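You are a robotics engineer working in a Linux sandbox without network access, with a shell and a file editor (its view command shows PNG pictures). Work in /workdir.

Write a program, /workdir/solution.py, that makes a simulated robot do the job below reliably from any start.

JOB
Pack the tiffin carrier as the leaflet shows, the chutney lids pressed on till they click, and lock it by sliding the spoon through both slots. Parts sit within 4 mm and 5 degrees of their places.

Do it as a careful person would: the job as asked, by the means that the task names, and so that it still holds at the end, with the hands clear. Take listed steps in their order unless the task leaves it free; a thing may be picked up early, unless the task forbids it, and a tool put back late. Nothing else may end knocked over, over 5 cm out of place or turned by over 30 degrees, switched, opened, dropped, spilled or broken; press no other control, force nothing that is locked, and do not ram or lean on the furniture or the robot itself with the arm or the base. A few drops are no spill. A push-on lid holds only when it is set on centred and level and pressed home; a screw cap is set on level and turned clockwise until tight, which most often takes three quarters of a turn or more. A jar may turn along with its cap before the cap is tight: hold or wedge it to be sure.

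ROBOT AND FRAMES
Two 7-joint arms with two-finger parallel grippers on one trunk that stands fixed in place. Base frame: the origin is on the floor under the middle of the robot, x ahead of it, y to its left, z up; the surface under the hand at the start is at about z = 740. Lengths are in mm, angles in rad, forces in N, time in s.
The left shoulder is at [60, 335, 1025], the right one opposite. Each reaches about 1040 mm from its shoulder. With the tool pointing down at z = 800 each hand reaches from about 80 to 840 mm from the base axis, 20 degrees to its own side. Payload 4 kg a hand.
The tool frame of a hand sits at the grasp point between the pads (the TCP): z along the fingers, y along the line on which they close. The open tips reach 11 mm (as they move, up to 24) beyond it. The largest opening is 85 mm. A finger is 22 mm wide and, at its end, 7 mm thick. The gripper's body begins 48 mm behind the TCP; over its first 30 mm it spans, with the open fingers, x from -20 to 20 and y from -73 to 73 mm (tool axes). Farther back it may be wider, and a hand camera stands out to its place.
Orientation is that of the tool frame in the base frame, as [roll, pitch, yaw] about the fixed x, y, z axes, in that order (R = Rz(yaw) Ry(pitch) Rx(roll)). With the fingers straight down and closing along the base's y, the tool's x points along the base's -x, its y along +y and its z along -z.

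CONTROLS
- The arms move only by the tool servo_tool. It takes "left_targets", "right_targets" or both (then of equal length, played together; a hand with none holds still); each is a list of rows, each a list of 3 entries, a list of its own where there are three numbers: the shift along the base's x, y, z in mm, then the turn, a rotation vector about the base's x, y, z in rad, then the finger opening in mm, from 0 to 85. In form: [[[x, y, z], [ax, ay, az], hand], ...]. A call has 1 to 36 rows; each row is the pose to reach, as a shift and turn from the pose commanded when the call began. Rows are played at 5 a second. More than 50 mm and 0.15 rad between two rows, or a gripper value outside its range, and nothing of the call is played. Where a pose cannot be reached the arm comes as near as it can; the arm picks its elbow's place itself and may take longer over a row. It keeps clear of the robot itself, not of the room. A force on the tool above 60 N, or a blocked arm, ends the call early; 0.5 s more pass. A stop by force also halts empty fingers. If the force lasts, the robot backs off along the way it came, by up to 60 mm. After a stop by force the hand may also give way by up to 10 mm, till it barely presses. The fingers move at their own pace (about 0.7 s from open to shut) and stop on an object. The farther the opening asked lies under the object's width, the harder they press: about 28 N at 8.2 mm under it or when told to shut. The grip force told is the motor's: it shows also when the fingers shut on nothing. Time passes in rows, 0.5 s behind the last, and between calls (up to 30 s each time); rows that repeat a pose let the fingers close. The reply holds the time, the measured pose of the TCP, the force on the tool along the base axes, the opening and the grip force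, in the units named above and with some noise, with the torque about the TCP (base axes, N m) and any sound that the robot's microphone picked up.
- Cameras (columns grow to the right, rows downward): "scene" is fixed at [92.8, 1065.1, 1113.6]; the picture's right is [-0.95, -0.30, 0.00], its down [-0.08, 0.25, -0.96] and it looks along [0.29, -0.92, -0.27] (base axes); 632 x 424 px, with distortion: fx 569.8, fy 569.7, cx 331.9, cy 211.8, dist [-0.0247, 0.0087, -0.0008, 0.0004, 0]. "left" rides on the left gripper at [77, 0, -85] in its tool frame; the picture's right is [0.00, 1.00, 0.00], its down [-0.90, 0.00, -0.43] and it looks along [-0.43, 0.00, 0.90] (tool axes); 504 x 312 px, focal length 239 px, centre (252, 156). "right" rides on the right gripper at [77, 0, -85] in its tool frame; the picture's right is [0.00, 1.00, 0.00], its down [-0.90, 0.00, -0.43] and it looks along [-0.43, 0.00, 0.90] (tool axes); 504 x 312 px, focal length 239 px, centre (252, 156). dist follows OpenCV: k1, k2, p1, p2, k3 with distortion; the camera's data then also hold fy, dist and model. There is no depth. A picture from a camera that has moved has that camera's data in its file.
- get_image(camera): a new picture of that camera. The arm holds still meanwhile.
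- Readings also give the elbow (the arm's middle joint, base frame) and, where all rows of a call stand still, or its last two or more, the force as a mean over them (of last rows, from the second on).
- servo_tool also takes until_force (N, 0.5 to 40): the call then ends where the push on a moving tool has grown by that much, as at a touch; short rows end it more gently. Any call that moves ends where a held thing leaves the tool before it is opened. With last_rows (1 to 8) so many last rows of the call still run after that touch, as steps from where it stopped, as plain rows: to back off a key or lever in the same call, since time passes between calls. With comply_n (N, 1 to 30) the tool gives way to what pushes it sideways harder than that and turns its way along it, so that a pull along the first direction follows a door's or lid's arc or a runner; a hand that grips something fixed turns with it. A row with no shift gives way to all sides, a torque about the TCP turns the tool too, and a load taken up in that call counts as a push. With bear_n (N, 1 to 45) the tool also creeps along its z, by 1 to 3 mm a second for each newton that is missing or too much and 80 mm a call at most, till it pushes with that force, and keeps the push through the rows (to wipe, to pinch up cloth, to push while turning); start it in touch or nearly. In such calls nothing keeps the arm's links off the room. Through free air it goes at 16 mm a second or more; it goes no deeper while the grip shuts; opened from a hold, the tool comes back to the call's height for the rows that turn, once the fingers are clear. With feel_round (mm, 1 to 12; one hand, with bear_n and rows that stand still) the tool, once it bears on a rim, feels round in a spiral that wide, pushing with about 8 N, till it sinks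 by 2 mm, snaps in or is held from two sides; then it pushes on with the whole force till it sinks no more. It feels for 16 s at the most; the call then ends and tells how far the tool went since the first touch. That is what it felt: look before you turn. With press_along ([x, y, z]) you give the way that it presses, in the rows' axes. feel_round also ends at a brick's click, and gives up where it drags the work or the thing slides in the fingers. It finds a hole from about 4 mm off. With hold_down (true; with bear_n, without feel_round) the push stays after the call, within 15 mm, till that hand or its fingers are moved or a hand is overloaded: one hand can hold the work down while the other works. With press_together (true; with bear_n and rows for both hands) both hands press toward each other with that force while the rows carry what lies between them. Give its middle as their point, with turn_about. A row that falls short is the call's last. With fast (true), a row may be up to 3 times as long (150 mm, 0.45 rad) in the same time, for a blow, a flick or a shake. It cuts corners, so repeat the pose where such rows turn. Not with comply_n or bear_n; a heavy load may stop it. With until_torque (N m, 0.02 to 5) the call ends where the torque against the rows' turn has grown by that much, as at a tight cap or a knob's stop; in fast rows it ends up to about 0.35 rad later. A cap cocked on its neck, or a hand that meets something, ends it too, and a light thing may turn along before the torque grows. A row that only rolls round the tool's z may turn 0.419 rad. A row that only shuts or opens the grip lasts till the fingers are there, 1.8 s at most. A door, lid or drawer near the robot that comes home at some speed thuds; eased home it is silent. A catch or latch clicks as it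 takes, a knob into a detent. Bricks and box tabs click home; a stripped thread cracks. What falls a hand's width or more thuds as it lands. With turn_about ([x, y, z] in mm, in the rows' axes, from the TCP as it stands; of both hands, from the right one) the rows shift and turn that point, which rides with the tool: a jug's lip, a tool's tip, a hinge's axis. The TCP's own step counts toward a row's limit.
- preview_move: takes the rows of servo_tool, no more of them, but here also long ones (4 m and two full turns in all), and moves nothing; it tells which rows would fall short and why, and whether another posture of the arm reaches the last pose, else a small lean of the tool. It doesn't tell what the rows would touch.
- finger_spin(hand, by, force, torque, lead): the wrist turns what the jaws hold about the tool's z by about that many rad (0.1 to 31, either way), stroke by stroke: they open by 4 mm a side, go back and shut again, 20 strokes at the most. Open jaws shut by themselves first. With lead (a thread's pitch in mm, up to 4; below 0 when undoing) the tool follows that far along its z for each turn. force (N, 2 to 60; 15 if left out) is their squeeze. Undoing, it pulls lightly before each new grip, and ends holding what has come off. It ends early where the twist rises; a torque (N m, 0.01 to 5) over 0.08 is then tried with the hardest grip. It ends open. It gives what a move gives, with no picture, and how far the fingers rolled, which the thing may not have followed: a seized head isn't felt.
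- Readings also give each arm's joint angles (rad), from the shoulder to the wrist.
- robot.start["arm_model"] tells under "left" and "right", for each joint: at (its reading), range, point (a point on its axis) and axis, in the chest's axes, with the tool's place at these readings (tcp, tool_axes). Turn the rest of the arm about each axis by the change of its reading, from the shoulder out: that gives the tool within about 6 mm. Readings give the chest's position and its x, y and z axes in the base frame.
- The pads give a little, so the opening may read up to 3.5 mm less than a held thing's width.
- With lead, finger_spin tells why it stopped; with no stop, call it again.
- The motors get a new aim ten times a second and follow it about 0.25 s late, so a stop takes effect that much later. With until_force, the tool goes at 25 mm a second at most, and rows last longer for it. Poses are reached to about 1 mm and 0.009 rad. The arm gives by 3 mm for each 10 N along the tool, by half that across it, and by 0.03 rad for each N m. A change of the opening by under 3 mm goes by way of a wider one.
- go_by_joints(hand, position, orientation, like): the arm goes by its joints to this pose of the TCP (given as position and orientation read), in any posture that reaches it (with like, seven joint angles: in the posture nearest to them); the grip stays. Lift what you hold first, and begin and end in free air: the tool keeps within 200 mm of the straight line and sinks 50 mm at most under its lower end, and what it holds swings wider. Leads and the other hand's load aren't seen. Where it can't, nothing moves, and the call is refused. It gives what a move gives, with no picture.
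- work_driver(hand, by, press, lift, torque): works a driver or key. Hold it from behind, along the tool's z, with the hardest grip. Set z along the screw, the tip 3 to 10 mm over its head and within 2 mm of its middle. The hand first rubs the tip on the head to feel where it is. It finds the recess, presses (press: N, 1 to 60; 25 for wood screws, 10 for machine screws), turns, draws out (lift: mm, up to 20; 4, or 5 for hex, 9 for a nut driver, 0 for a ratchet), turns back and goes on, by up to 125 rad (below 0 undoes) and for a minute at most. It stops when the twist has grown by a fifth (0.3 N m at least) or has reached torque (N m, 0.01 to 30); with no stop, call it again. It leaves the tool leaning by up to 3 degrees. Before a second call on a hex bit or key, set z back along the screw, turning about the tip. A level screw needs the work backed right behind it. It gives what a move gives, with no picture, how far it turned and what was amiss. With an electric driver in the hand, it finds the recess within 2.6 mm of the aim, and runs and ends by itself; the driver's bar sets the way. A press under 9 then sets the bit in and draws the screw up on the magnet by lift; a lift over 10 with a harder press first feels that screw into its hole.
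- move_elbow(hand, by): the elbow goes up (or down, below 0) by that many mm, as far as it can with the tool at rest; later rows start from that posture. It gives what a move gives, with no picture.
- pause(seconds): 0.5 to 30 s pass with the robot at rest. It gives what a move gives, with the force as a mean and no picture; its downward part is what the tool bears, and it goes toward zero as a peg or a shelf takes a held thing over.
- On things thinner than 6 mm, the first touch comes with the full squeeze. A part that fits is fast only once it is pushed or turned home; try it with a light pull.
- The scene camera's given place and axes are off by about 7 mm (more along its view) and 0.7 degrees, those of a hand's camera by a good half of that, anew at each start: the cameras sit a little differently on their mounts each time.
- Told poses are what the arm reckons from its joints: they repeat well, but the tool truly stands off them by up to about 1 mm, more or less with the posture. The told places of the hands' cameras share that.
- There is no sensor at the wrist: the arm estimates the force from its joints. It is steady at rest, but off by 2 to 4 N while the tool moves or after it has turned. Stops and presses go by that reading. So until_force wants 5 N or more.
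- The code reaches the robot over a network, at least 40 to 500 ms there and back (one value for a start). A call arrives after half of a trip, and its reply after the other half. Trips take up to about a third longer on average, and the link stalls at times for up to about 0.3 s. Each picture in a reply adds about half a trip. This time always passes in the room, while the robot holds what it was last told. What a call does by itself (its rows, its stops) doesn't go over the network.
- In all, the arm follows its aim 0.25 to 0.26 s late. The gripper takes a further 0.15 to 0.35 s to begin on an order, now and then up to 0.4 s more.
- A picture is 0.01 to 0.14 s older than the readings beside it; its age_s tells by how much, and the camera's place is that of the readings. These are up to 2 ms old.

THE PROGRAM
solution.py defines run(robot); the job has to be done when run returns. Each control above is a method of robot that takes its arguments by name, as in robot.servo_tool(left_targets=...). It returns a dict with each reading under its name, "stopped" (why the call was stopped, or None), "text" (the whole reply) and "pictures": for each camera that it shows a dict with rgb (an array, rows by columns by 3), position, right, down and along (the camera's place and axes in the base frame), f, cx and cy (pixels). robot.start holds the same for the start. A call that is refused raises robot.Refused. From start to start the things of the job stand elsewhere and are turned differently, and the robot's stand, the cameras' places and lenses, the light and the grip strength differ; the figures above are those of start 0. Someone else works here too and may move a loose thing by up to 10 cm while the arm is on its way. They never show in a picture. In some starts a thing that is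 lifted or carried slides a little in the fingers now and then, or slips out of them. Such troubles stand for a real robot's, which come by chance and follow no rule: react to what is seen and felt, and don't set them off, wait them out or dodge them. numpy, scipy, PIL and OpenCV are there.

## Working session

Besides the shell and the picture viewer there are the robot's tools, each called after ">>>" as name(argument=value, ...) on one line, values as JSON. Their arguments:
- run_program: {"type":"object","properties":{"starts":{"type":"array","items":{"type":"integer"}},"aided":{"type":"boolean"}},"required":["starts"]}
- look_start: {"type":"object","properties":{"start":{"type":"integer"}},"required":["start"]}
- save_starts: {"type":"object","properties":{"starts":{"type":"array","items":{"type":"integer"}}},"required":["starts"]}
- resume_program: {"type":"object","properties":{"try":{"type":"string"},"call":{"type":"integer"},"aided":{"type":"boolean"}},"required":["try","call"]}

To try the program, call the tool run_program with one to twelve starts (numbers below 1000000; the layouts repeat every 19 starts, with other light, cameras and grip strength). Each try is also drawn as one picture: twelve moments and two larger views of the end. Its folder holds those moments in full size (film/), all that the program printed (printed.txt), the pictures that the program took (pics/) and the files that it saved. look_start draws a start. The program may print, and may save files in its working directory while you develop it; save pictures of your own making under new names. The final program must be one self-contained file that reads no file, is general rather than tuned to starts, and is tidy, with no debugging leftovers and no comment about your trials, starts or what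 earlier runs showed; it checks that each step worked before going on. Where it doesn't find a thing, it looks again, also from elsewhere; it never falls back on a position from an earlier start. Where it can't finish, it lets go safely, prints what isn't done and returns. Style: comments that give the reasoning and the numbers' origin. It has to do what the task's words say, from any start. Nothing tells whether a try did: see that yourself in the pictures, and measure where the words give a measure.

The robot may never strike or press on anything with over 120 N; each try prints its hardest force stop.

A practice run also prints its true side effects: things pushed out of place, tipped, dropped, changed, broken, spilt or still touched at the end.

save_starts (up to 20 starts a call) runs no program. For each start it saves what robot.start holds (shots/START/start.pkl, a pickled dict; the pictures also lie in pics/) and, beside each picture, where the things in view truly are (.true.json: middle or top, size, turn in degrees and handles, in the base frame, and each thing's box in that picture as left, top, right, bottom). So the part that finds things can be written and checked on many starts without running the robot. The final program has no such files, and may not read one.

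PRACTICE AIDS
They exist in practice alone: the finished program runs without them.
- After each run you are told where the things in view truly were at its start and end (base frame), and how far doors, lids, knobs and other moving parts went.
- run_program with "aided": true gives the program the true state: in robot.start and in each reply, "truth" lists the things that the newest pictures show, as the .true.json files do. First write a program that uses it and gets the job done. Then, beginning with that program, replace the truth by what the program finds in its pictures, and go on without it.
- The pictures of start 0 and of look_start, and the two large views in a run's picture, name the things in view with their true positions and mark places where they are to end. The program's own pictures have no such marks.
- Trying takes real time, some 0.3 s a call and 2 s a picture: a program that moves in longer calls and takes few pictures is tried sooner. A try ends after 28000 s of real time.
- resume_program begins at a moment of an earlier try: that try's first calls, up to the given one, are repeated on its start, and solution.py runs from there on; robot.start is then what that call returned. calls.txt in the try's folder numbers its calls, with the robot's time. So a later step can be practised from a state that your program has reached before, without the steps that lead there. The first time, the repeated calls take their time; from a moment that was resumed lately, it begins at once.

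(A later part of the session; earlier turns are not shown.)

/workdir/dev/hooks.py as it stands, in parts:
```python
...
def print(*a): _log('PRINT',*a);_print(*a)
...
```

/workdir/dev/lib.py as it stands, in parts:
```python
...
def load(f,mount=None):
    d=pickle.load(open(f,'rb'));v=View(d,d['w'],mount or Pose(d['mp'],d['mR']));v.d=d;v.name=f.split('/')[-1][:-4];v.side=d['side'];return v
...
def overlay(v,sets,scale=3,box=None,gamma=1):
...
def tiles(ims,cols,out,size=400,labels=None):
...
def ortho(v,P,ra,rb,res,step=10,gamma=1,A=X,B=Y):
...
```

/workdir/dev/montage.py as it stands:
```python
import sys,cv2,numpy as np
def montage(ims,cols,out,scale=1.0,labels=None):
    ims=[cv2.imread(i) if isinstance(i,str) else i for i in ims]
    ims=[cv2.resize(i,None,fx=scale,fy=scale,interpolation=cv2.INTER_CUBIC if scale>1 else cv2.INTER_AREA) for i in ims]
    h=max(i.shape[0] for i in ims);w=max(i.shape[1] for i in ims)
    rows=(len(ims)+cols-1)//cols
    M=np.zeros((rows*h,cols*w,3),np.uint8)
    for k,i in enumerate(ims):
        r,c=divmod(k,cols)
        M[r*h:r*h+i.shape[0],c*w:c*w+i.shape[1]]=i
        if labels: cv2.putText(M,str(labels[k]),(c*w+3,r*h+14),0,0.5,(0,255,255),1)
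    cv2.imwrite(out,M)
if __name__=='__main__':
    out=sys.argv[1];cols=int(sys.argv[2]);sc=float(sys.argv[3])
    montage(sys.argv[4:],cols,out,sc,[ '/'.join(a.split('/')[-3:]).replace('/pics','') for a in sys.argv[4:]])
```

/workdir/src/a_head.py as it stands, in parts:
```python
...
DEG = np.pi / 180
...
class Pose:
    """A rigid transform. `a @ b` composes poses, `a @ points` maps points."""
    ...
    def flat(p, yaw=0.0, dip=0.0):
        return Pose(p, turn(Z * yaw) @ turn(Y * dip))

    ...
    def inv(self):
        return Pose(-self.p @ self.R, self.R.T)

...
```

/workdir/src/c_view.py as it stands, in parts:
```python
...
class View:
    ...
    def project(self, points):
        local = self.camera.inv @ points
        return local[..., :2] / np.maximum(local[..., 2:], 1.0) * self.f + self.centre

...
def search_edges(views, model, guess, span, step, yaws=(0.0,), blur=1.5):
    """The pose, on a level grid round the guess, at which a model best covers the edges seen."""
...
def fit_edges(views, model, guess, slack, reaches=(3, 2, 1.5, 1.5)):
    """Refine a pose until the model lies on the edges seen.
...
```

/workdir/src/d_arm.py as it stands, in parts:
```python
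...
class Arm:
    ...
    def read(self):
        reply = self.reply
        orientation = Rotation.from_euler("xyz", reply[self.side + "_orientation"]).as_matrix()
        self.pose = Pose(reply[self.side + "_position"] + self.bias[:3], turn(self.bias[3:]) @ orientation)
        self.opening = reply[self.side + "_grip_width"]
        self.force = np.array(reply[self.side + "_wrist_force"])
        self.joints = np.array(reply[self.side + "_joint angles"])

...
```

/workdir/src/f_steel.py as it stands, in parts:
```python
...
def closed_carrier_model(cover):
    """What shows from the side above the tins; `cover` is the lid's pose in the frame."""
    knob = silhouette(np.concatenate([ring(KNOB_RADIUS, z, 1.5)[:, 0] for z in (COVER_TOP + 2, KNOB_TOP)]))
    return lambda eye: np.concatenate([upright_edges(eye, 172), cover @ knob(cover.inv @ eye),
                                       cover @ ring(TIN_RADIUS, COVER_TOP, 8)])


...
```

```bash
cd /workdir && ls runs/011_start3 | grep -v pkl; cat runs/011_start3/*.txt | grep -iE "broke|crack|crush" | cut -c1-300 | head; for s in 1 8 5; do echo == $s; grep -E "WATCH|PRINT|STOP|SOUND|sight spoon|PLAN spoon|INSPECTED|REL|NUDGED" runs/011_start$s/log.txt | cut -c1-250; done
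```

```text
calls.txt
film
film.png
log.txt
pics
printed.txt
solution.py
== 1
131s c53 INSPECTED red tin err [ 0.6 -1.4 -0.2] yaw 0.1 ttilt 0 dip 0.0
188s c88 REL red tin [488.0, 156.0, 774.0] -95.0 0
196s c94 INSPECTED yellow tin err [ 1.1 -1.2 -0.3] yaw 0.0 ttilt 0 dip -0.0
245s c127 REL yellow tin [488.0, 157.0, 826.0] -93.0 0
264s c139 INSPECTED egg err [ 0.7 -0.9  0.9] yaw -0.9 ttilt 2 dip 2.0
311s c168 REL yellow tin [488.0, 157.0, 826.0] -93.0 0 (2.8,-2.8 0d z824 t2)
330s c178 NUDGED egg [0.  0.  1.4] 0.2 [-110    0   -5] 6.7
337s c184 REL yellow tin [488.0, 157.0, 826.0] -93.0 0 (-0.3,0.0 0d z824 t2)
358s c196 INSPECTED egg err [-0.7  0.9  1.1] yaw -2.8 ttilt 20 dip 20.0
407s c222 REL yellow tin [488.0, 157.0, 826.0] -93.0 0 (-0.3,0.0 0d z824 t2) (1.3,0.0 2d z824 t2)
414s c228 INSPECTED green tin err [-0.5  0.1 -0.2] yaw -0.1 ttilt 0 dip -0.0
467s c262 REL green tin [487.0, 157.0, 878.0] -93.0 0
476s c268 INSPECTED tiffin lid err [ 0.9 -1.1  0. ] yaw 0.1 ttilt 0 dip -0.0
510s c292 STOP stopped in row 11 (left hand): the force on the tool changed by as much as was asked; the commanded pose now lies on the row's line, as far along as the tool got
521s c302 REL tiffin lid [489.0, 157.0, 913.0] -93.0 0
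527s c307   sight spoon 0.49 [551.3 -96.1 757.4] yaw -89.9 tilt 0.0 moved [-0.2 -1.9  0. ] [0.  0.  0.1] err [ 0.3 -2.1  0.4] yaw 0.1 ttilt 0 dip 0.0
527s c307 INSPECTED spoon err [ 0.3 -2.1  0.4] yaw 0.1 ttilt 0 dip 0.0
527s c307 PLAN spoon right direct 10.7 [  0 -25   0] goal [475.  -54.5 930. ] 0.0s real 762
541s c314   sight spoon 0.44 [550.5 -94.2 757.4] yaw -89.9 tilt 0.0 moved [-0.9  1.9  0. ] [-0.  -0.  -0.1] err [-0.5 -0.2  0.4] yaw 0.1 ttilt 0 dip -0.0
572s c331 WATCH moved 2.9 seen [  2.9   2.9 189.7] tip [ 97.9   0.6 190.8] dip 1.18 held [63.8  0.4 23.4] -23.76 ([488.0, 157.0, 845.0], -94.0, 0) ([474.0, -54.0, 930.0], -94.0, 1)
578s c337 WATCH moved -0.0 seen [  2.9   2.8 189.7] tip [ 79.3  -0.7 191.2] dip 1.37 held [63.3  0.4 26.5] -22.48 ([488.0, 157.0, 845.0], -94.0, 0) ([474.0, -35.0, 932.0], -93.0, 2)
583s c342 WATCH moved 0.0 seen [  2.9   2.9 189.7] tip [ 66.7  -0.  192.5] dip 0.72 held [62.7  0.4 26.2] -22.09 ([488.0, 157.0, 845.0], -94.0, 0) ([475.0, -22.0, 933.0], -94.0, 3)
592s c346 WATCH moved -3.6 seen [ -0.7   4.1 190.1] tip [-64.6  -0.4 186.6] dip -0.58 held [63.2  0.4 27.3] -22.53 ([488.0, 160.0, 846.0], -94.0, 1) ([484.0, 109.0, 931.0], -94.0, 4)
597s c351 WATCH moved -7.5 seen [ -8.2   2.4 191.9] tip [-75.5   0.5 192.7] dip 0.88 held [61.8  0.4 28.3] -22.16 ([488.0, 163.0, 848.0], -93.0, 3) ([486.0, 121.0, 935.0], -94.0, 3)
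601s c355 WATCH moved 4.9 seen [ -3.2   2.4 191.9] tip [-64.7   0.3 187.4] dip -0.1 held [62.1  0.4 29.8] -22.28 ([488.0, 160.0, 847.0], -94.0, 2) ([485.0, 110.0, 932.0], -94.0, 4)
606s c360 WATCH moved -9.9 seen [-13.2   0.6 193.2] tip [-74.8  -0.5 193.9] dip 0.77 held [60.4  0.4 31.7] -21.53 ([488.0, 165.0, 849.0], -94.0, 5) ([485.0, 121.0, 938.0], -94.0, 5)
610s c364 WATCH moved 4.8 seen [ -8.4  -0.2 193.8] tip [-63.5   1.3 186. ] dip -0.86 held [60.5  0.4 33.1] -22.41 ([488.0, 162.0, 848.0], -94.0, 4) ([485.0, 110.0, 935.0], -94.0, 6)
616s c369 WATCH moved -2.1 seen [-10.5  -0.5 193.5] tip [-76.8  -0.7 189. ] dip -0.11 held [60.1  0.4 31.6] -22.58 ([488.0, 164.0, 848.0], -94.0, 4) ([485.0, 124.0, 935.0], -94.0, 5)
636s c380   sight spoon 0.23 [484.2 115.6 927.6] yaw -94.3 tilt 0.0 moved [ 0.6 -6.7  0. ] [0.  0.  0.2] err [ 1.2 28.6  1.6] yaw -0.3 ttilt 10 dip 0.0
656s c394   sight spoon 0.32 [483.  104.1 927.7] yaw -93.6 tilt 0.0 moved [ -0.4 -11.2   0. ] [ 0.  -0.   0.5] err [ 0.  17.1  1.7] yaw 0.4 ttilt 10 dip 0.0
678s c408   sight spoon 0.37 [481.6  91.7 927.7] yaw -93.8 tilt 0.0 moved [ -0.6 -12.5   0. ] [-0.  -0.   0.4] err [-1.4  4.7  1.7] yaw 0.2 ttilt 10 dip 0.0
700s c422   sight spoon 0.37 [482.1  91.3 927.6] yaw -93.9 tilt 0.0 moved [ 0.1 -0.3 -0. ] [0.  0.  0.3] err [-0.9  4.3  1.6] yaw 0.1 ttilt 10 dip 0.0
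715s c430 PRINT the spoon does not go home
767s c464   sight spoon 0.31 [483.2  89.  927.6] yaw -93.5 tilt 0.0 moved [ 0.7  0.  -0. ] [0.  0.  0.9] err [0.2 2.  1.6] yaw 0.5 ttilt 10 dip 0.0
790s c478   sight spoon 0.32 [483.4  89.5 927.6] yaw -93.6 tilt 0.0 moved [ 0.8  0.1 -0. ] [ 0.  -0.   0.9] err [0.4 2.5 1.6] yaw 0.4 ttilt 10 dip 0.0
813s c492   sight spoon 0.31 [483.1  89.4 927.6] yaw -93.5 tilt 0.0 moved [ 0.7  0.  -0. ] [-0. -0.  1.] err [0.1 2.4 1.6] yaw 0.5 ttilt 10 dip 0.0
836s c506   sight spoon 0.31 [483.   89.3 927.6] yaw -93.6 tilt 0.0 moved [ 0.6 -0.3 -0. ] [-0.  -0.   0.9] err [-0.   2.3  1.6] yaw 0.4 ttilt 10 dip 0.0
851s c514 PRINT the spoon does not go home
902s c549   sight spoon 0.36 [481.9  91.6 927.6] yaw -93.9 tilt 0.0 moved [-0.1  0.5 -0. ] [-0.  -0.   0.2] err [-1.1  4.6  1.6] yaw 0.1 ttilt 10 dip 0.0
927s c564   sight spoon 0.38 [482.2  91.4 927.6] yaw -93.8 tilt 0.0 moved [ 0.2 -0.7 -0. ] [0.  0.  0.2] err [-0.8  4.4  1.6] yaw 0.2 ttilt 10 dip 0.0
949s c578   sight spoon 0.39 [482.   91.9 927.7] yaw -93.8 tilt 0.0 moved [0.1 0.5 0. ] [0.  0.  0.3] err [-1.   4.9  1.7] yaw 0.2 ttilt 10 dip 0.0
971s c592   sight spoon 0.37 [482.1  91.5 927.6] yaw -93.9 tilt 0.0 moved [ 0.4 -0.6 -0. ] [0.  0.  0.4] err [-0.9  4.5  1.6] yaw 0.1 ttilt 10 dip 0.0
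986s c600 PRINT the spoon does not go home
== 8
138s c53 INSPECTED red tin err [-0.2  1.8 -0.1] yaw 0.3 ttilt 0 dip 0.0
201s c88 REL red tin [507.0, 52.0, 774.0] -90.0 0
210s c94 INSPECTED yellow tin err [ 0.   1.8 -0.1] yaw 0.0 ttilt 0 dip -0.0
247s c117 STOP stopped in row 7 (left hand): the force on the tool changed by as much as was asked; the commanded pose now lies on the row's line, as far along as the tool got
249s c118 STOP stopped in row 5 (left hand): the force on the tool changed by as much as was asked; the commanded pose now lies on the row's line, as far along as the tool got
250s c119 STOP stopped in row 4 (left hand): the force on the tool changed by as much as was asked; the commanded pose now lies on the row's line, as far along as the tool got
254s c122 STOP stopped in row 4 (left hand): the force on the tool changed by as much as was asked; the commanded pose now lies on the row's line, as far along as the tool got
256s c123 STOP stopped in row 4 (left hand): the force on the tool changed by as much as was asked; the commanded pose now lies on the row's line, as far along as the tool got
260s c126 STOP stopped in row 4 (left hand): the force on the tool changed by as much as was asked; the commanded pose now lies on the row's line, as far along as the tool got
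262s c127 STOP stopped in row 4 (left hand): the force on the tool changed by as much as was asked; the commanded pose now lies on the row's line, as far along as the tool got
266s c130 STOP stopped in row 4 (left hand): the force on the tool changed by as much as was asked; the commanded pose now lies on the row's line, as far along as the tool got
267s c131 STOP stopped in row 4 (left hand): the force on the tool changed by as much as was asked; the commanded pose now lies on the row's line, as far along as the tool got
271s c134 STOP stopped in row 4 (left hand): the force on the tool changed by as much as was asked; the commanded pose now lies on the row's line, as far along as the tool got
273s c135 STOP stopped in row 4 (left hand): the force on the tool changed by as much as was asked; the commanded pose now lies on the row's line, as far along as the tool got
273s c135 PRINT the yellow tin caught 125 mm above its seat
284s c140 STOP stopped in row 11 (left hand): the force on the tool changed by as much as was asked; the commanded pose now lies on the row's line, as far along as the tool got
285s c141 STOP stopped in row 4 (left hand): the force on the tool changed by as much as was asked; the commanded pose now lies on the row's line, as far along as the tool got
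349s c173 INSPECTED yellow tin err [ 2.7  0.7 -0. ] yaw 0.4 ttilt 0 dip -0.0
395s c197 STOP stopped in row 33 (left hand): the force on the tool changed by as much as was asked; the commanded pose now lies on the row's line, as far along as the tool got
409s c207 REL yellow tin [505.0, 51.0, 826.0] -90.0 0
433s c220 INSPECTED egg err [1.9 0.3 0.9] yaw -179.4 ttilt 20 dip 2.0
482s c247 REL yellow tin [505.0, 51.0, 826.0] -90.0 0 (1.0,-2.0 -172d z824 t20)
505s c258 NUDGED egg [0.2 0.2 1.4] -0.2 [-70   0   5] 11.4
513s c264 REL yellow tin [505.0, 51.0, 826.0] -90.0 0 (-2.0,1.0 168d z824 t20)
536s c275 NUDGED egg [-0.1 -0.4  1.3] -0.3 [-60   0   5] 14.0
545s c281 REL yellow tin [505.0, 51.0, 826.0] -90.0 0 (-1.0,0.0 -178d z824 t20)
564s c292 INSPECTED egg err [ 0.2 -1.3  1.4] yaw 2.7 ttilt 1 dip 2.0
613s c319 REL yellow tin [505.0, 51.0, 826.0] -90.0 0 (-1.0,0.0 -178d z824 t20) (0.0,-3.0 -1d z824 t2)
621s c325 INSPECTED green tin err [ 2.7  0.3 -0. ] yaw -0.7 ttilt 0 dip -0.0
682s c361 REL green tin [504.0, 52.0, 878.0] -89.0 0
692s c367 INSPECTED tiffin lid err [-0.3  2.2  0.1] yaw 0.1 ttilt 0 dip -0.0
727s c390 STOP stopped in row 11 (left hand): the force on the tool changed by as much as was asked; the commanded pose now lies on the row's line, as far along as the tool got
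739s c400 REL tiffin lid [503.0, 51.0, 913.0] -89.0 0
747s c405   sight spoon 0.58 [ 601.7 -192.4  757. ] yaw -90.1 tilt 0.0 moved [-3.5  1.5  0. ] [ 0.   0.  -0.4] err [0.7 0.6 0. ] yaw -0.1 ttilt 0 dip 0.0
747s c405 INSPECTED spoon err [0.7 0.6 0. ] yaw -0.1 ttilt 0 dip 0.0
747s c405 PLAN spoon right direct 10.8 [  0 -30   0] goal [ 508.  -157.8  930. ] 0.0s real 1035
764s c413   sight spoon 0.43 [ 602.  -195.1  757. ] yaw -89.8 tilt 0.0 moved [ 0.3 -2.7 -0. ] [-0.   0.   0.3] err [ 1.  -2.1  0. ] yaw 0.2 ttilt 0 dip 0.0
795s c430 WATCH moved -0.2 seen [ -0.2  -2.6 189.9] tip [ 97.9   0.2 193. ] dip 1.01 held [65.8  0.4 19.9] -28.68 ([505.0, 51.0, 845.0], -89.0, 0) ([509.0, -161.0, 930.0], -89.0, 0)
802s c436 WATCH moved -0.0 seen [ -0.2  -2.7 190. ] tip [ 79.3  -0.6 189.1] dip -0.9 held [65.7  0.1 18.1] -29.85 ([505.0, 51.0, 845.0], -89.0, 0) ([508.0, -141.0, 929.0], -89.0, 1)
808s c441 WATCH moved 0.1 seen [ -0.   -2.9 189.8] tip [ 66.5   1.1 191.3] dip 0.69 held [65.4  0.1 19. ] -29.29 ([505.0, 51.0, 845.0], -89.0, 0) ([508.0, -128.0, 928.0], -90.0, 0)
817s c445 WATCH moved 0.0 seen [  0.   -3.  189.7] tip [-64.3  -0.  187.5] dip -1.07 held [66.   0.1 18.1] -30.37 ([505.0, 51.0, 845.0], -89.0, 0) ([506.0, 2.0, 928.0], -89.0, 1)
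823s c450 WATCH moved -4.7 seen [ -4.6  -2.7 191.1] tip [-74.9   0.7 188.8] dip -0.1 held [65.5  0.1 18.9] -30.6 ([505.0, 54.0, 846.0], -89.0, 1) ([506.0, 13.0, 928.0], -89.0, 0)
827s c454 WATCH moved 4.8 seen [  0.1  -2.9 189.7] tip [-65.3  -0.4 191.5] dip 0.48 held [64.6  0.1 18.8] -30.03 ([505.0, 51.0, 845.0], -89.0, 0) ([506.0, 4.0, 929.0], -89.0, 0)
833s c459 WATCH moved -5.9 seen [ -5.8  -3.5 190.6] tip [-75.5   0.9 192.2] dip -0.69 held [64.3  0.1 18.5] -30.67 ([505.0, 55.0, 847.0], -89.0, 2) ([506.0, 15.0, 933.0], -89.0, 0)
838s c463 WATCH moved 5.7 seen [ -0.1  -2.8 189.7] tip [-64.7   0.1 191. ] dip 0.69 held [64.2  0.1 18.7] -30.1 ([505.0, 51.0, 845.0], -89.0, 0) ([506.0, 4.0, 929.0], -89.0, 1)
844s c468 WATCH moved 0.1 seen [ -0.   -3.2 189.5] tip [-77.5  -0.2 188. ] dip -0.77 held [64.6  0.1 16.4] -31.04 ([505.0, 51.0, 845.0], -89.0, 0) ([506.0, 17.0, 927.0], -89.0, 0)
862s c479   sight spoon 0.45 [507.3  16.7 927.6] yaw -89.1 tilt 0.0 moved [ 1.8 -0.9 -0. ] [ 0.  -0.   0.6] err [ 2.3 -1.3  2.6] yaw -0.1 ttilt 0 dip -0.0
885s c493   sight spoon 0.28 [506.8  16.6 927.7] yaw -89.5 tilt 0.0 moved [1.8 0.8 0. ] [-0.   0.   0.1] err [  1.8 -14.4   2.7] yaw 0.5 ttilt 0 dip 0.0
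908s c507   sight spoon 0.25 [507.    9.9 927.7] yaw -89.7 tilt 0.0 moved [ 1.5 -6.5  0. ] [0.  0.  0.1] err [  2.  -35.1   2.7] yaw 0.3 ttilt 0 dip 0.0
924s c515 PRINT the right hand did not get there: it fell short
== 5
131s c54 INSPECTED red tin err [ 1.6 -1.6 -0.1] yaw 0.0 ttilt 0 dip 0.0
189s c90 REL red tin [574.0, 218.0, 774.0] -94.0 0
198s c96 INSPECTED yellow tin err [ 2.1 -1.6 -0.2] yaw 0.2 ttilt 0 dip -0.0
238s c120 STOP stopped in row 32 (left hand): the force on the tool changed by as much as was asked; the commanded pose now lies on the row's line, as far along as the tool got
250s c130 REL yellow tin [573.0, 219.0, 826.0] -95.0 0
271s c141 INSPECTED egg err [ 0.4 -2.   0.9] yaw 3.1 ttilt 20 dip 20.0
322s c170 REL yellow tin [573.0, 219.0, 826.0] -95.0 0 (-0.3,1.1 -3d z824 t2)
340s c180 INSPECTED egg err [ 0.8 -1.6  1.1] yaw -3.4 ttilt 20 dip 20.0
340s c180 PLAN egg right RELAY 0.5 [100   8   0] goal [420.6 -43.9 765. ] 2.1s real 528
391s c207 INSPECTED egg err [-0.4  0.1  0.9] yaw -1.1 ttilt 2 dip 2.0
440s c236 REL yellow tin [573.0, 219.0, 826.0] -95.0 0 (-0.3,1.1 -3d z824 t2) (3.3,-0.8 0d z824 t2)
460s c246 NUDGED egg [0.1 0.4 1.4] -0.0 [110   0   5] 7.0
467s c252 REL yellow tin [573.0, 219.0, 826.0] -95.0 0 (-0.3,1.1 -3d z824 t2) (0.4,-2.1 0d z824 t2)
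475s c258 INSPECTED green tin err [ 1.9 -2.2 -0.1] yaw -0.1 ttilt 0 dip -0.0
524s c291 REL green tin [572.0, 220.0, 878.0] -95.0 0
531s c296 INSPECTED tiffin lid err [ 1.9 -1.3  0.1] yaw 0.1 ttilt 0 dip -0.0
575s c329 REL tiffin lid [573.0, 218.0, 913.0] -94.0 0
583s c334   sight spoon 0.44 [602.8 -45.9 757.4] yaw -89.8 tilt 0.0 moved [ 0.2 -3.4  0. ] [ 0.  -0.   0.1] err [ 1.8 -1.9  0.4] yaw 0.2 ttilt 0 dip -0.0
583s c334 INSPECTED spoon err [ 1.8 -1.9  0.4] yaw 0.2 ttilt 0 dip -0.0
583s c334 PLAN spoon right direct 6.3 [  0 -30   0] goal [561.7   6.8 930. ] 0.0s real 845
596s c341   sight spoon 0.44 [600.3 -44.4 757.4] yaw -89.9 tilt 0.0 moved [-2.6  1.5  0. ] [-0.  -0.  -0.1] err [-0.7 -0.4  0.4] yaw 0.1 ttilt 0 dip -0.0
629s c359 WATCH moved 2.2 seen [  2.2   2.7 190.3] tip [ 98.3  -0.9 192.3] dip 1.53 held [66.   0.2 21.2] -28.59 ([573.0, 219.0, 845.0], -94.0, 0) ([558.0, 6.0, 929.0], -94.0, 0)
634s c365 WATCH moved -0.3 seen [  1.9   2.4 190.5] tip [ 79.   -0.3 191.3] dip 0.5 held [66.1 -0.5 21.5] -28.02 ([573.0, 219.0, 845.0], -94.0, 0) ([560.0, 25.0, 930.0], -94.0, 2)
639s c370 WATCH moved -2.2 seen [ -0.3   2.7 190.9] tip [ 68.3   1.7 190. ] dip 0.33 held [65.6 -0.5 22.9] -27.5 ([573.0, 220.0, 846.0], -94.0, 1) ([562.0, 36.0, 930.0], -94.0, 2)
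643s c374 WATCH moved 2.2 seen [  1.9   2.5 190.5] tip [ 76.3  -0.8 189. ] dip -0.91 held [65.9 -0.5 21.1] -28.57 ([573.0, 219.0, 845.0], -94.0, 0) ([560.0, 28.0, 930.0], -94.0, 3)
648s c379 WATCH moved -0.0 seen [  1.9   2.5 190.5] tip [ 66.3  -0.  194. ] dip 0.51 held [65.8 -0.5 21.1] -28.13 ([573.0, 219.0, 845.0], -94.0, 0) ([561.0, 38.0, 932.0], -94.0, 2)
658s c383 WATCH moved 0.6 seen [  2.4   3.4 190.1] tip [-62.9  -0.1 188.4] dip -1.07 held [65.1 -0.5 18.9] -29.12 ([573.0, 219.0, 845.0], -94.0, 0) ([570.0, 168.0, 928.0], -94.0, 2)
664s c388 WATCH moved 0.2 seen [  2.6   3.6 189.8] tip [-76.8  -0.4 187.4] dip -1.62 held [65.4 -0.5 16.5] -30.59 ([573.0, 219.0, 845.0], -94.0, 0) ([570.0, 182.0, 928.0], -94.0, 1)
684s c399   sight spoon 0.52 [570.5 185.1 927.7] yaw -94.1 tilt 0.0 moved [ 0.3 -0.8  0.1] [ 0.   0.  -0.3] err [-0.5  0.1  2.7] yaw -0.1 ttilt 0 dip 0.0
704s c413   sight spoon 0.50 [570.5 199.4 927.7] yaw -93.9 tilt 0.0 moved [ 0.7 14.2  0.1] [0. 0. 0.] err [-0.5 -0.6  2.7] yaw 0.1 ttilt 0 dip 0.0
709s c418 REL tiffin lid [573.0, 218.0, 913.0] -94.0 0
```

```bash
cd /workdir && cat dev/lib.py; cat dev/t22.py; ls runs/011_start1/*watch* runs/011_start8/*watch* | head -30
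```

```text
import glob,pickle,sys,time,os
DBG={};PADW=3
for _f in sorted(glob.glob('/workdir/src/[a-y]_*.py')): exec(compile(open(_f).read(),_f,'exec'))
np.set_printoptions(precision=2,suppress=True,linewidth=200)
sys.path.insert(0,'/workdir/dev')
from montage import montage
def load(f,mount=None):
    d=pickle.load(open(f,'rb'));v=View(d,d['w'],mount or Pose(d['mp'],d['mR']));v.d=d;v.name=f.split('/')[-1][:-4];v.side=d['side'];return v
def loadall(pat): return [load(f) for f in sorted(glob.glob(pat))]
def overlay(v,sets,scale=3,box=None,gamma=1):
    im=cv2.resize(v.rgb[...,::-1],None,fx=scale,fy=scale,interpolation=cv2.INTER_CUBIC).clip(0,255)
    im=(255*(im/255)**gamma).astype(np.uint8).copy()
    cols=[(0,0,255),(0,255,0),(255,0,255),(0,255,255),(255,255,0),(255,0,0)]
    allp=[]
    for k,P in enumerate(sets):
        P=np.asarray(P,float)
        if P.ndim==3: P=P[:,0]
        uv=v.project(P) if P.shape[-1]==3 else P
        allp.append(uv.reshape(-1,2))
        for u in uv.reshape(-1,2):
            if abs(u).max()<3000: cv2.circle(im,tuple((((u+.5)*scale-.5)*16).astype(int).tolist()),12,cols[k%6],-1,cv2.LINE_AA,4)
    if isinstance(box,str):
        a=np.concatenate(allp);lo=np.clip(a.min(0)-15,0,[490,300]);hi=np.clip(a.max(0)+15,lo+10,[504,312]);box=[*lo,*hi]
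    if box is not None: b=(np.array(box)*scale).astype(int);im=im[b[1]:b[3],b[0]:b[2]]
    return im
def tiles(ims,cols,out,size=400,labels=None):
    o=[]
    w,h=(size,size) if np.isscalar(size) else size
    for k,im in enumerate(ims):
        s=min(w/im.shape[1],h/im.shape[0]);r=cv2.resize(im,None,fx=s,fy=s,interpolation=cv2.INTER_AREA if s<1 else cv2.INTER_CUBIC)[:h,:w]
        t=np.zeros((h,w,3),np.uint8);t[:r.shape[0],:r.shape[1]]=r
        if labels: cv2.putText(t,str(labels[k]),(2,12),0,.42,(0,255,255))
        o.append(t)
    while len(o)%cols:o.append(o[0]*0)
    cv2.imwrite(out,np.vstack([np.hstack(o[i:i+cols]) for i in range(0,len(o),cols)]))

def survey(s):
    C=pickle.load(open('/workdir/dev/cal7.pkl','rb'))
    return [load(f,Pose(*C[s,f.split('/')[-1][5]])) for f in sorted(glob.glob(f'/workdir/runs/007_start{s}/v*.pkl'))]
def truth(s):
    T=[]
    for v in survey(s)[::-1]:
        for t in v.d['truth']:
            if not any(u['name']==t['name'] and apart(np.array(u['centre']),t['centre'])<15 for u in T): T.append(t)
    return T
def ortho(v,P,ra,rb,res,step=10,gamma=1,A=X,B=Y):
    a,b=np.meshgrid(np.arange(ra[0],ra[1]+1e-6,res),np.arange(rb[0],rb[1]+1e-6,res))
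    im=sample(v.rgb,v.project(P@(a[...,None]*A+b[...,None]*B)),cv2.INTER_CUBIC)[...,::-1].clip(0,255)
    im=(255*(im/255)**gamma).astype(np.uint8).copy()
    if not step: return im
    ov=im.copy()
    xs=np.arange(np.ceil(ra[0]/step)*step,ra[1],step);ys=np.arange(np.ceil(rb[0]/step)*step,rb[1],step)
    for x in xs: u=int(round((x-ra[0])/res));cv2.line(ov,(u,0),(u,9999),(0,255,255),1)
    for y in ys: u=int(round((y-rb[0])/res));cv2.line(ov,(0,u),(9999,u),(0,255,255),1)
    im=cv2.addWeighted(im,.75,ov,.25,0)
    for x in xs: cv2.putText(im,'%g'%x,(int((x-ra[0])/res)+1,10),0,.33,(0,0,255))
    for y in ys: cv2.putText(im,'%g'%y,(0,int((y-rb[0])/res)-1),0,.33,(0,0,255))
    return im
def old(n,h='r',r=3):
    d=pickle.load(open(f'/workdir/runs/00{r}_start0/{n}.pkl','rb'));C=pickle.load(open('/workdir/dev/cal7.pkl','rb'))
    v=View(d,d['w'],Pose(*C[0,h]));v.d=d;return v
exec(open('/workdir/dev/lib.py').read())
B=Bench();A=[B.frame,*B.tins.values(),B.cover,B.spoon,*B.pakodas,*B.eggs,*B.pots.values(),*B.caps.values()]
S=[]
for run in ('010_start2','010_start24','010_start27'):
    F=sorted(glob.glob(f'runs/{run}/v*.pkl'))
    for f,g in zip(F,F[1:]):
        if 'check_load' in f and 'check_load' in g:
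            v=load(f);st=load(g).d['state'];a=st['arms'][st['arm']];part=A[a[3]]
            if part in B.pots.values() and not (run=='010_start2' and 'v038' in f): S.append(('held',v,part,v.tool@Pose(*a[4])))
        elif '_take' in f and 'check_load' in g:
            v=load(f);st=load(g).d['state'];a=st['arms'][st['arm']];part=A[a[3]]
            if part in B.pots.values(): S.append(('hover',v,part,Pose(*st['poses'][a[3]])))
print(len(S))
for R,H,r0,r1 in [(23,32,20.5,22.3)]+list(itertools.product((22,22.5),(30,31,32),(19.5,20.5),(21.3,22))):
    m=silhouette(lathe((r0,0),(r1,2.5),(R,H)));sc=[];dz=[]
    for k,v,part,g in S:
        vs=[v,v.tinted(part.tint)]
        p,s=fit_edges(vs,m,g,[4,4,4,.001,.001,.001],(5,3,2,1.5));sc.append(search_edges(vs,m,p,0,1,blur=.6)[1]);dz.append(p.p[2]-g.p[2])
    print(R,H,r0,r1,*[f"{kk} {np.mean([s for s,e in zip(sc,S) if e[0]==kk]):.3f} dz {np.mean([s for s,e in zip(dz,S) if e[0]==kk]):.1f}" for kk in ('held','hover')])
V=[load(f) for f in sorted(glob.glob('runs/010_start24/v*.pkl'))];st=V[-1].d['state']
V=[v for v in V if '_take' in v.name or 'look_down' in v.name or 'overview' in v.name]
for v in V: v.remount(Pose(*st['arms'][v.side=='right'][0]))
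for size in (WHITE_TRAY,RED_TRAY):
    T=Pose(*st['trays'][size]);print(size)
    for z in range(0,25,2):
        row=[]
        for d in range(-8,5):
            e=T@mirrored([line((size[0]+d,0,z),(size[0]+d,size[1]-20,z)),line((0,size[1]+d,z),(size[0]-20,size[1]+d,z))],X,Y)
            row.append(sum(search_edges([v],lambda eye:e,Pose(),0,1,blur=.7)[1] for v in V))
        print(z,(np.array(row)*10).round().astype(int))
runs/011_start1/v064_l_watch__look.pkl
runs/011_start1/v066_l_watch__look.pkl
runs/011_start1/v067_l_watch__look.pkl
runs/011_start1/v068_l_watch__look.pkl
runs/011_start1/v069_l_watch__look.pkl
runs/011_start1/v070_l_watch__look.pkl
runs/011_start1/v071_l_watch__look.pkl
runs/011_start1/v072_l_watch__look.pkl
runs/011_start1/v073_l_watch__look.pkl
runs/011_start8/v078_l_watch__look.pkl
runs/011_start8/v080_l_watch__look.pkl
runs/011_start8/v081_l_watch__look.pkl
runs/011_start8/v082_l_watch__look.pkl
runs/011_start8/v083_l_watch__look.pkl
runs/011_start8/v084_l_watch__look.pkl
runs/011_start8/v085_l_watch__look.pkl
runs/011_start8/v086_l_watch__look.pkl
runs/011_start8/v087_l_watch__look.pkl
```

```bash
cd /workdir && cat > dev/t23.py <<'E'
exec(open('/workdir/dev/lib.py').read())
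fs=['runs/011_start1/v068_l_watch__look.pkl','runs/011_start1/v069_l_watch__look.pkl','runs/011_start8/v082_l_watch__look.pkl','runs/011_start8/v083_l_watch__look.pkl']
ims=[]
for f in fs:
    v=load(f);st=v.d['state'];F=Pose(*st['poses'][0])
    c=v.project(F@np.array([(-90,0,160),(200,0,160),(-90,0,230),(200,0,230)]))
    lo=np.clip(c.min(0)-10,0,None);hi=np.minimum(c.max(0)+10,[504,312])
    ims.append(overlay(v,[],4,[*lo,*hi]))
tiles(ims,2,'tmp/a.png',(900,450))
E
python dev/t23.py
```

```text
(no output)
```

View /workdir/tmp/a.png

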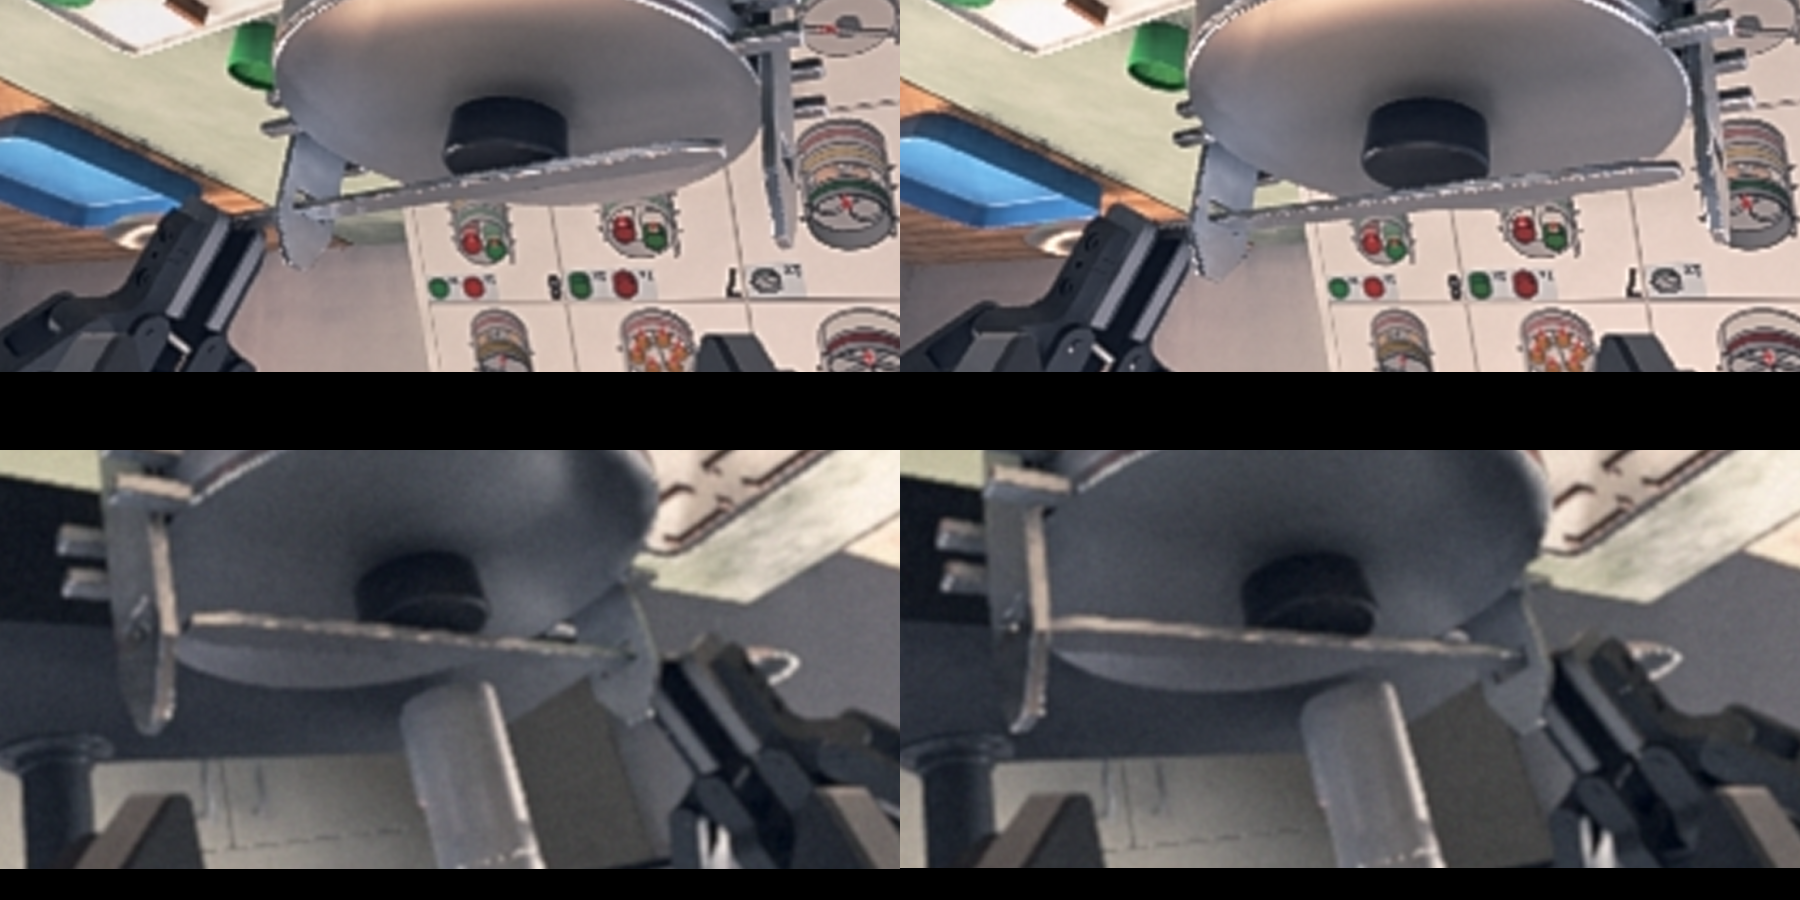

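```bash
cd /workdir && cat > dev/t23.py <<'E'
exec(open('/workdir/dev/lib.py').read())
ims=[];lab=[]
for s in (1,8,5,0,16,10):
    f=sorted(glob.glob(f'runs/011_start{s}/*watch*'))[0]
    v=load(f);st=v.d['state'];F=Pose(*st['poses'][0]);C=Pose(*st['poses'][4])
    m=closed_carrier_model(F.inv@C)
    g=search_edges([v],m,F,10,1.0)[0];G=fit_edges([v],m,g,[3,3,3,.002,.002,.002])
    eye=G.inv@v.camera.p;print(s,eye,G.p-F.p,[ (t['name'],t['centre'],t['size']) for t in v.d['truth'] if 'frame' in t['name'] or 'spoon' in t['name'] or 'lid' in t['name']])
    for x in (70,-73 if eye[0]<-73 else -70):
        ims.append(ortho(v,G@Pose((x,0,0)),(-20,20),(165,215),.12,5,A=Y,B=Z));lab.append(f'{s} {x}')
tiles(ims,6,'tmp/a.png',(334,417),lab)
E
python dev/t23.py
```

```text
1 [-105.64 -174.85  267.23] [ 2.74 -3.13 -0.29] [('tiffin frame', [488.0, 157.0, 845.0], [145.0, 145.0, 210.0]), ('tiffin lid', [489.0, 157.0, 913.0], [160.0, 136.0, 22.0]), ('locking spoon', [474.0, -54.0, 930.0], [225.0, 32.0, 8.0])]
8 [-123.75  147.6   270.75] [-2.62  0.04 -0.05] [('tiffin frame', [505.0, 51.0, 845.0], [145.0, 145.0, 210.0]), ('tiffin lid', [503.0, 51.0, 913.0], [160.0, 136.0, 22.0]), ('locking spoon', [509.0, -161.0, 930.0], [225.0, 32.0, 8.0])]
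5 [ -74.88 -198.6   271.77] [ 2.56 -2.35  0.34] [('tiffin frame', [573.0, 219.0, 845.0], [145.0, 145.0, 210.0]), ('tiffin lid', [573.0, 218.0, 913.0], [160.0, 136.0, 22.0]), ('locking spoon', [558.0, 6.0, 929.0], [225.0, 32.0, 8.0])]
0 [ -67.23 -186.22  270.21] [2.38 0.23 0.41] [('tiffin frame', [383.0, 121.0, 845.0], [145.0, 145.0, 210.0]), ('tiffin lid', [385.0, 121.0, 913.0], [160.0, 136.0, 22.0]), ('locking spoon', [175.0, 86.0, 930.0], [225.0, 32.0, 8.0])]
16 [-102.12  174.41  271.97] [-0.06 -2.29  0.26] [('tiffin frame', [357.0, 70.0, 845.0], [145.0, 145.0, 210.0]), ('tiffin lid', [357.0, 70.0, 913.0], [160.0, 136.0, 22.0]), ('locking spoon', [310.0, -137.0, 926.0], [225.0, 32.0, 8.0])]
10 [-99.14 167.41 270.09] [ 0.38 -2.05 -0.74] [('tiffin frame', [491.0, 220.0, 845.0], [145.0, 145.0, 210.0]), ('tiffin lid', [490.0, 220.0, 913.0], [160.0, 136.0, 22.0]), ('locking spoon', [566.0, 21.0, 930.0], [225.0, 32.0, 8.0])]
```

View /workdir/tmp/a.png

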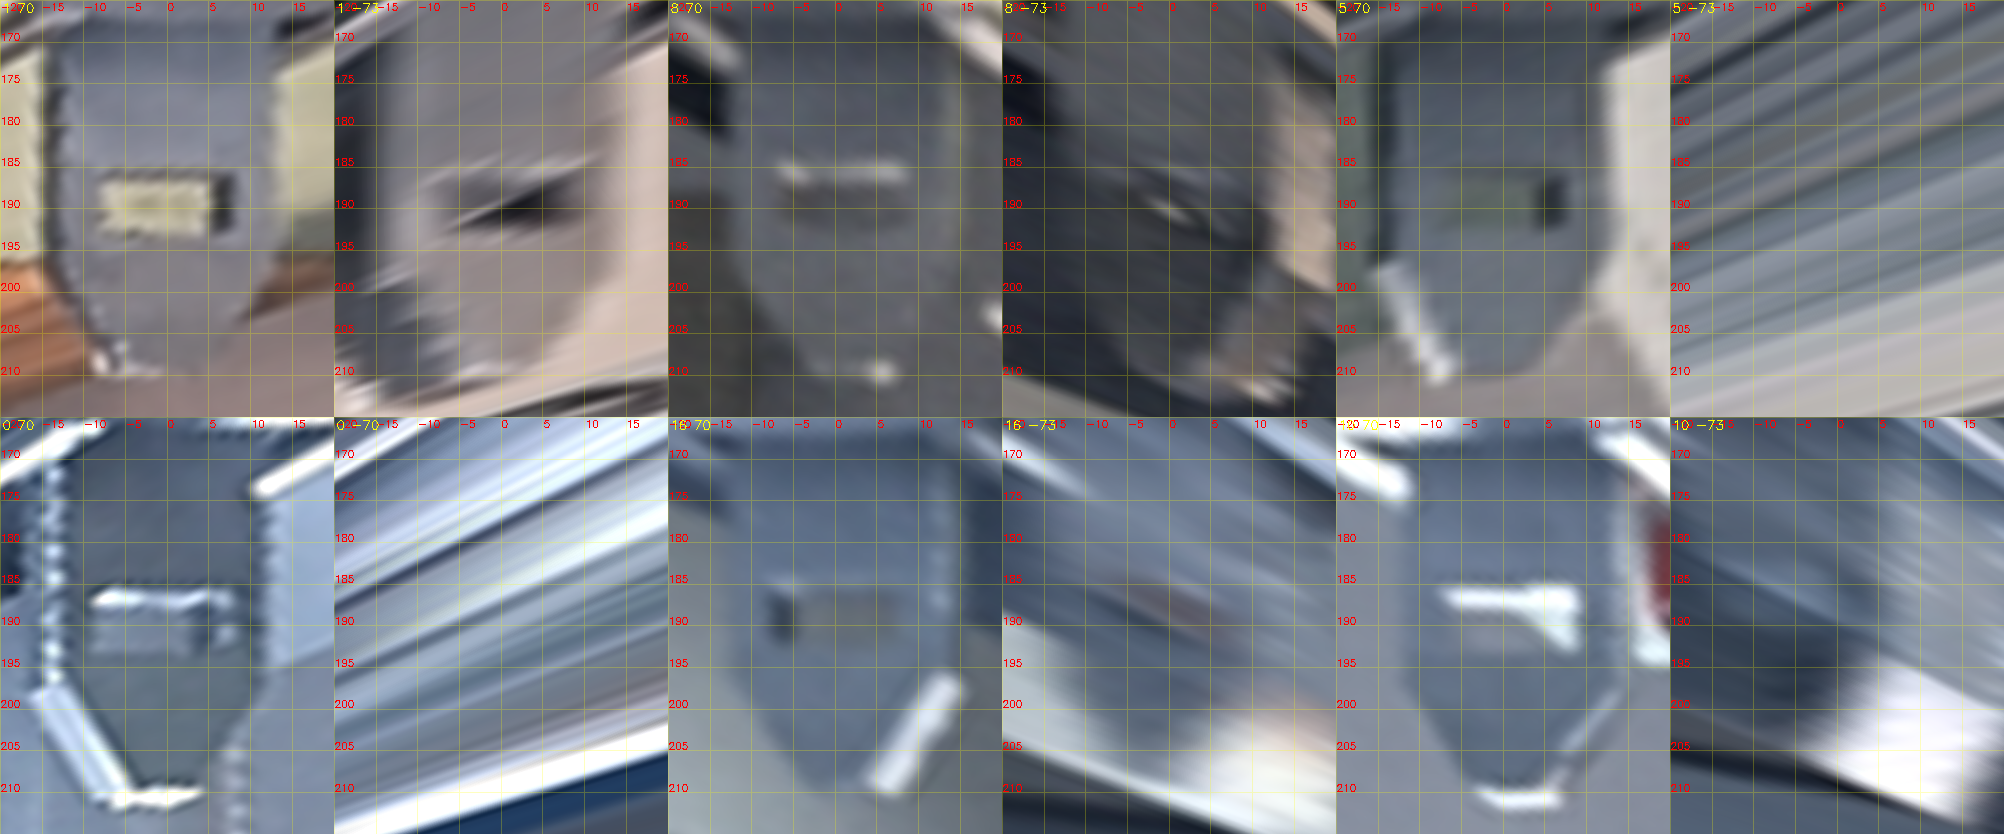

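```bash
cd /workdir && cat > dev/t23.py <<'E'
exec(open('/workdir/dev/lib.py').read())
ims=[];lab=[]
def tp(v):
    t=[t for t in v.d['truth'] if 'spoon' in t['name']][0];return Pose.flat(t['centre'],t['yaw']*DEG),t
for s in (5,0):
    F=sorted(glob.glob(f'runs/011_start{s}/v*.pkl'))
    f=[f for f in F if '_take' in f][-1];v=load(f);P,t=tp(v);print(f,t)
    ims.append(ortho(v,P+2.5*Z,(-125,125),(-24,24),.14,10))
    f=[f for f in F if 'look_at' in f][-2];v=load(f);P,t=tp(v);print(f,t)
    ims.append(ortho(v,P+2.5*Z,(-125,125),(-24,24),.14,10))
tiles(ims,1,'tmp/a.png',(1790,345))
E
python dev/t23.py
```

```text
runs/011_start5/v064_r_take__look.pkl {'name': 'locking spoon', 'centre': [601.0, -44.0, 757.0], 'size': [225.0, 32.0, 8.0], 'yaw': -90.0, 'tilt': 0, 'foot_top_z': [753.0, 761.0]}
runs/011_start5/v076_r_look_at__look.pkl {'name': 'locking spoon', 'centre': [571.0, 200.0, 925.0], 'size': [225.0, 32.0, 8.0], 'yaw': -94.0, 'tilt': 0, 'foot_top_z': [921.0, 929.0]}
runs/011_start0/v047_r_take__look.pkl {'name': 'locking spoon', 'centre': [501.0, -144.0, 757.0], 'size': [225.0, 32.0, 8.0], 'yaw': -90.0, 'tilt': 0, 'foot_top_z': [753.0, 761.0]}
runs/011_start0/v057_r_look_at__look.pkl {'name': 'locking spoon', 'centre': [364.0, 117.0, 925.0], 'size': [225.0, 32.0, 8.0], 'yaw': -170.0, 'tilt': 0, 'foot_top_z': [921.0, 929.0]}
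```

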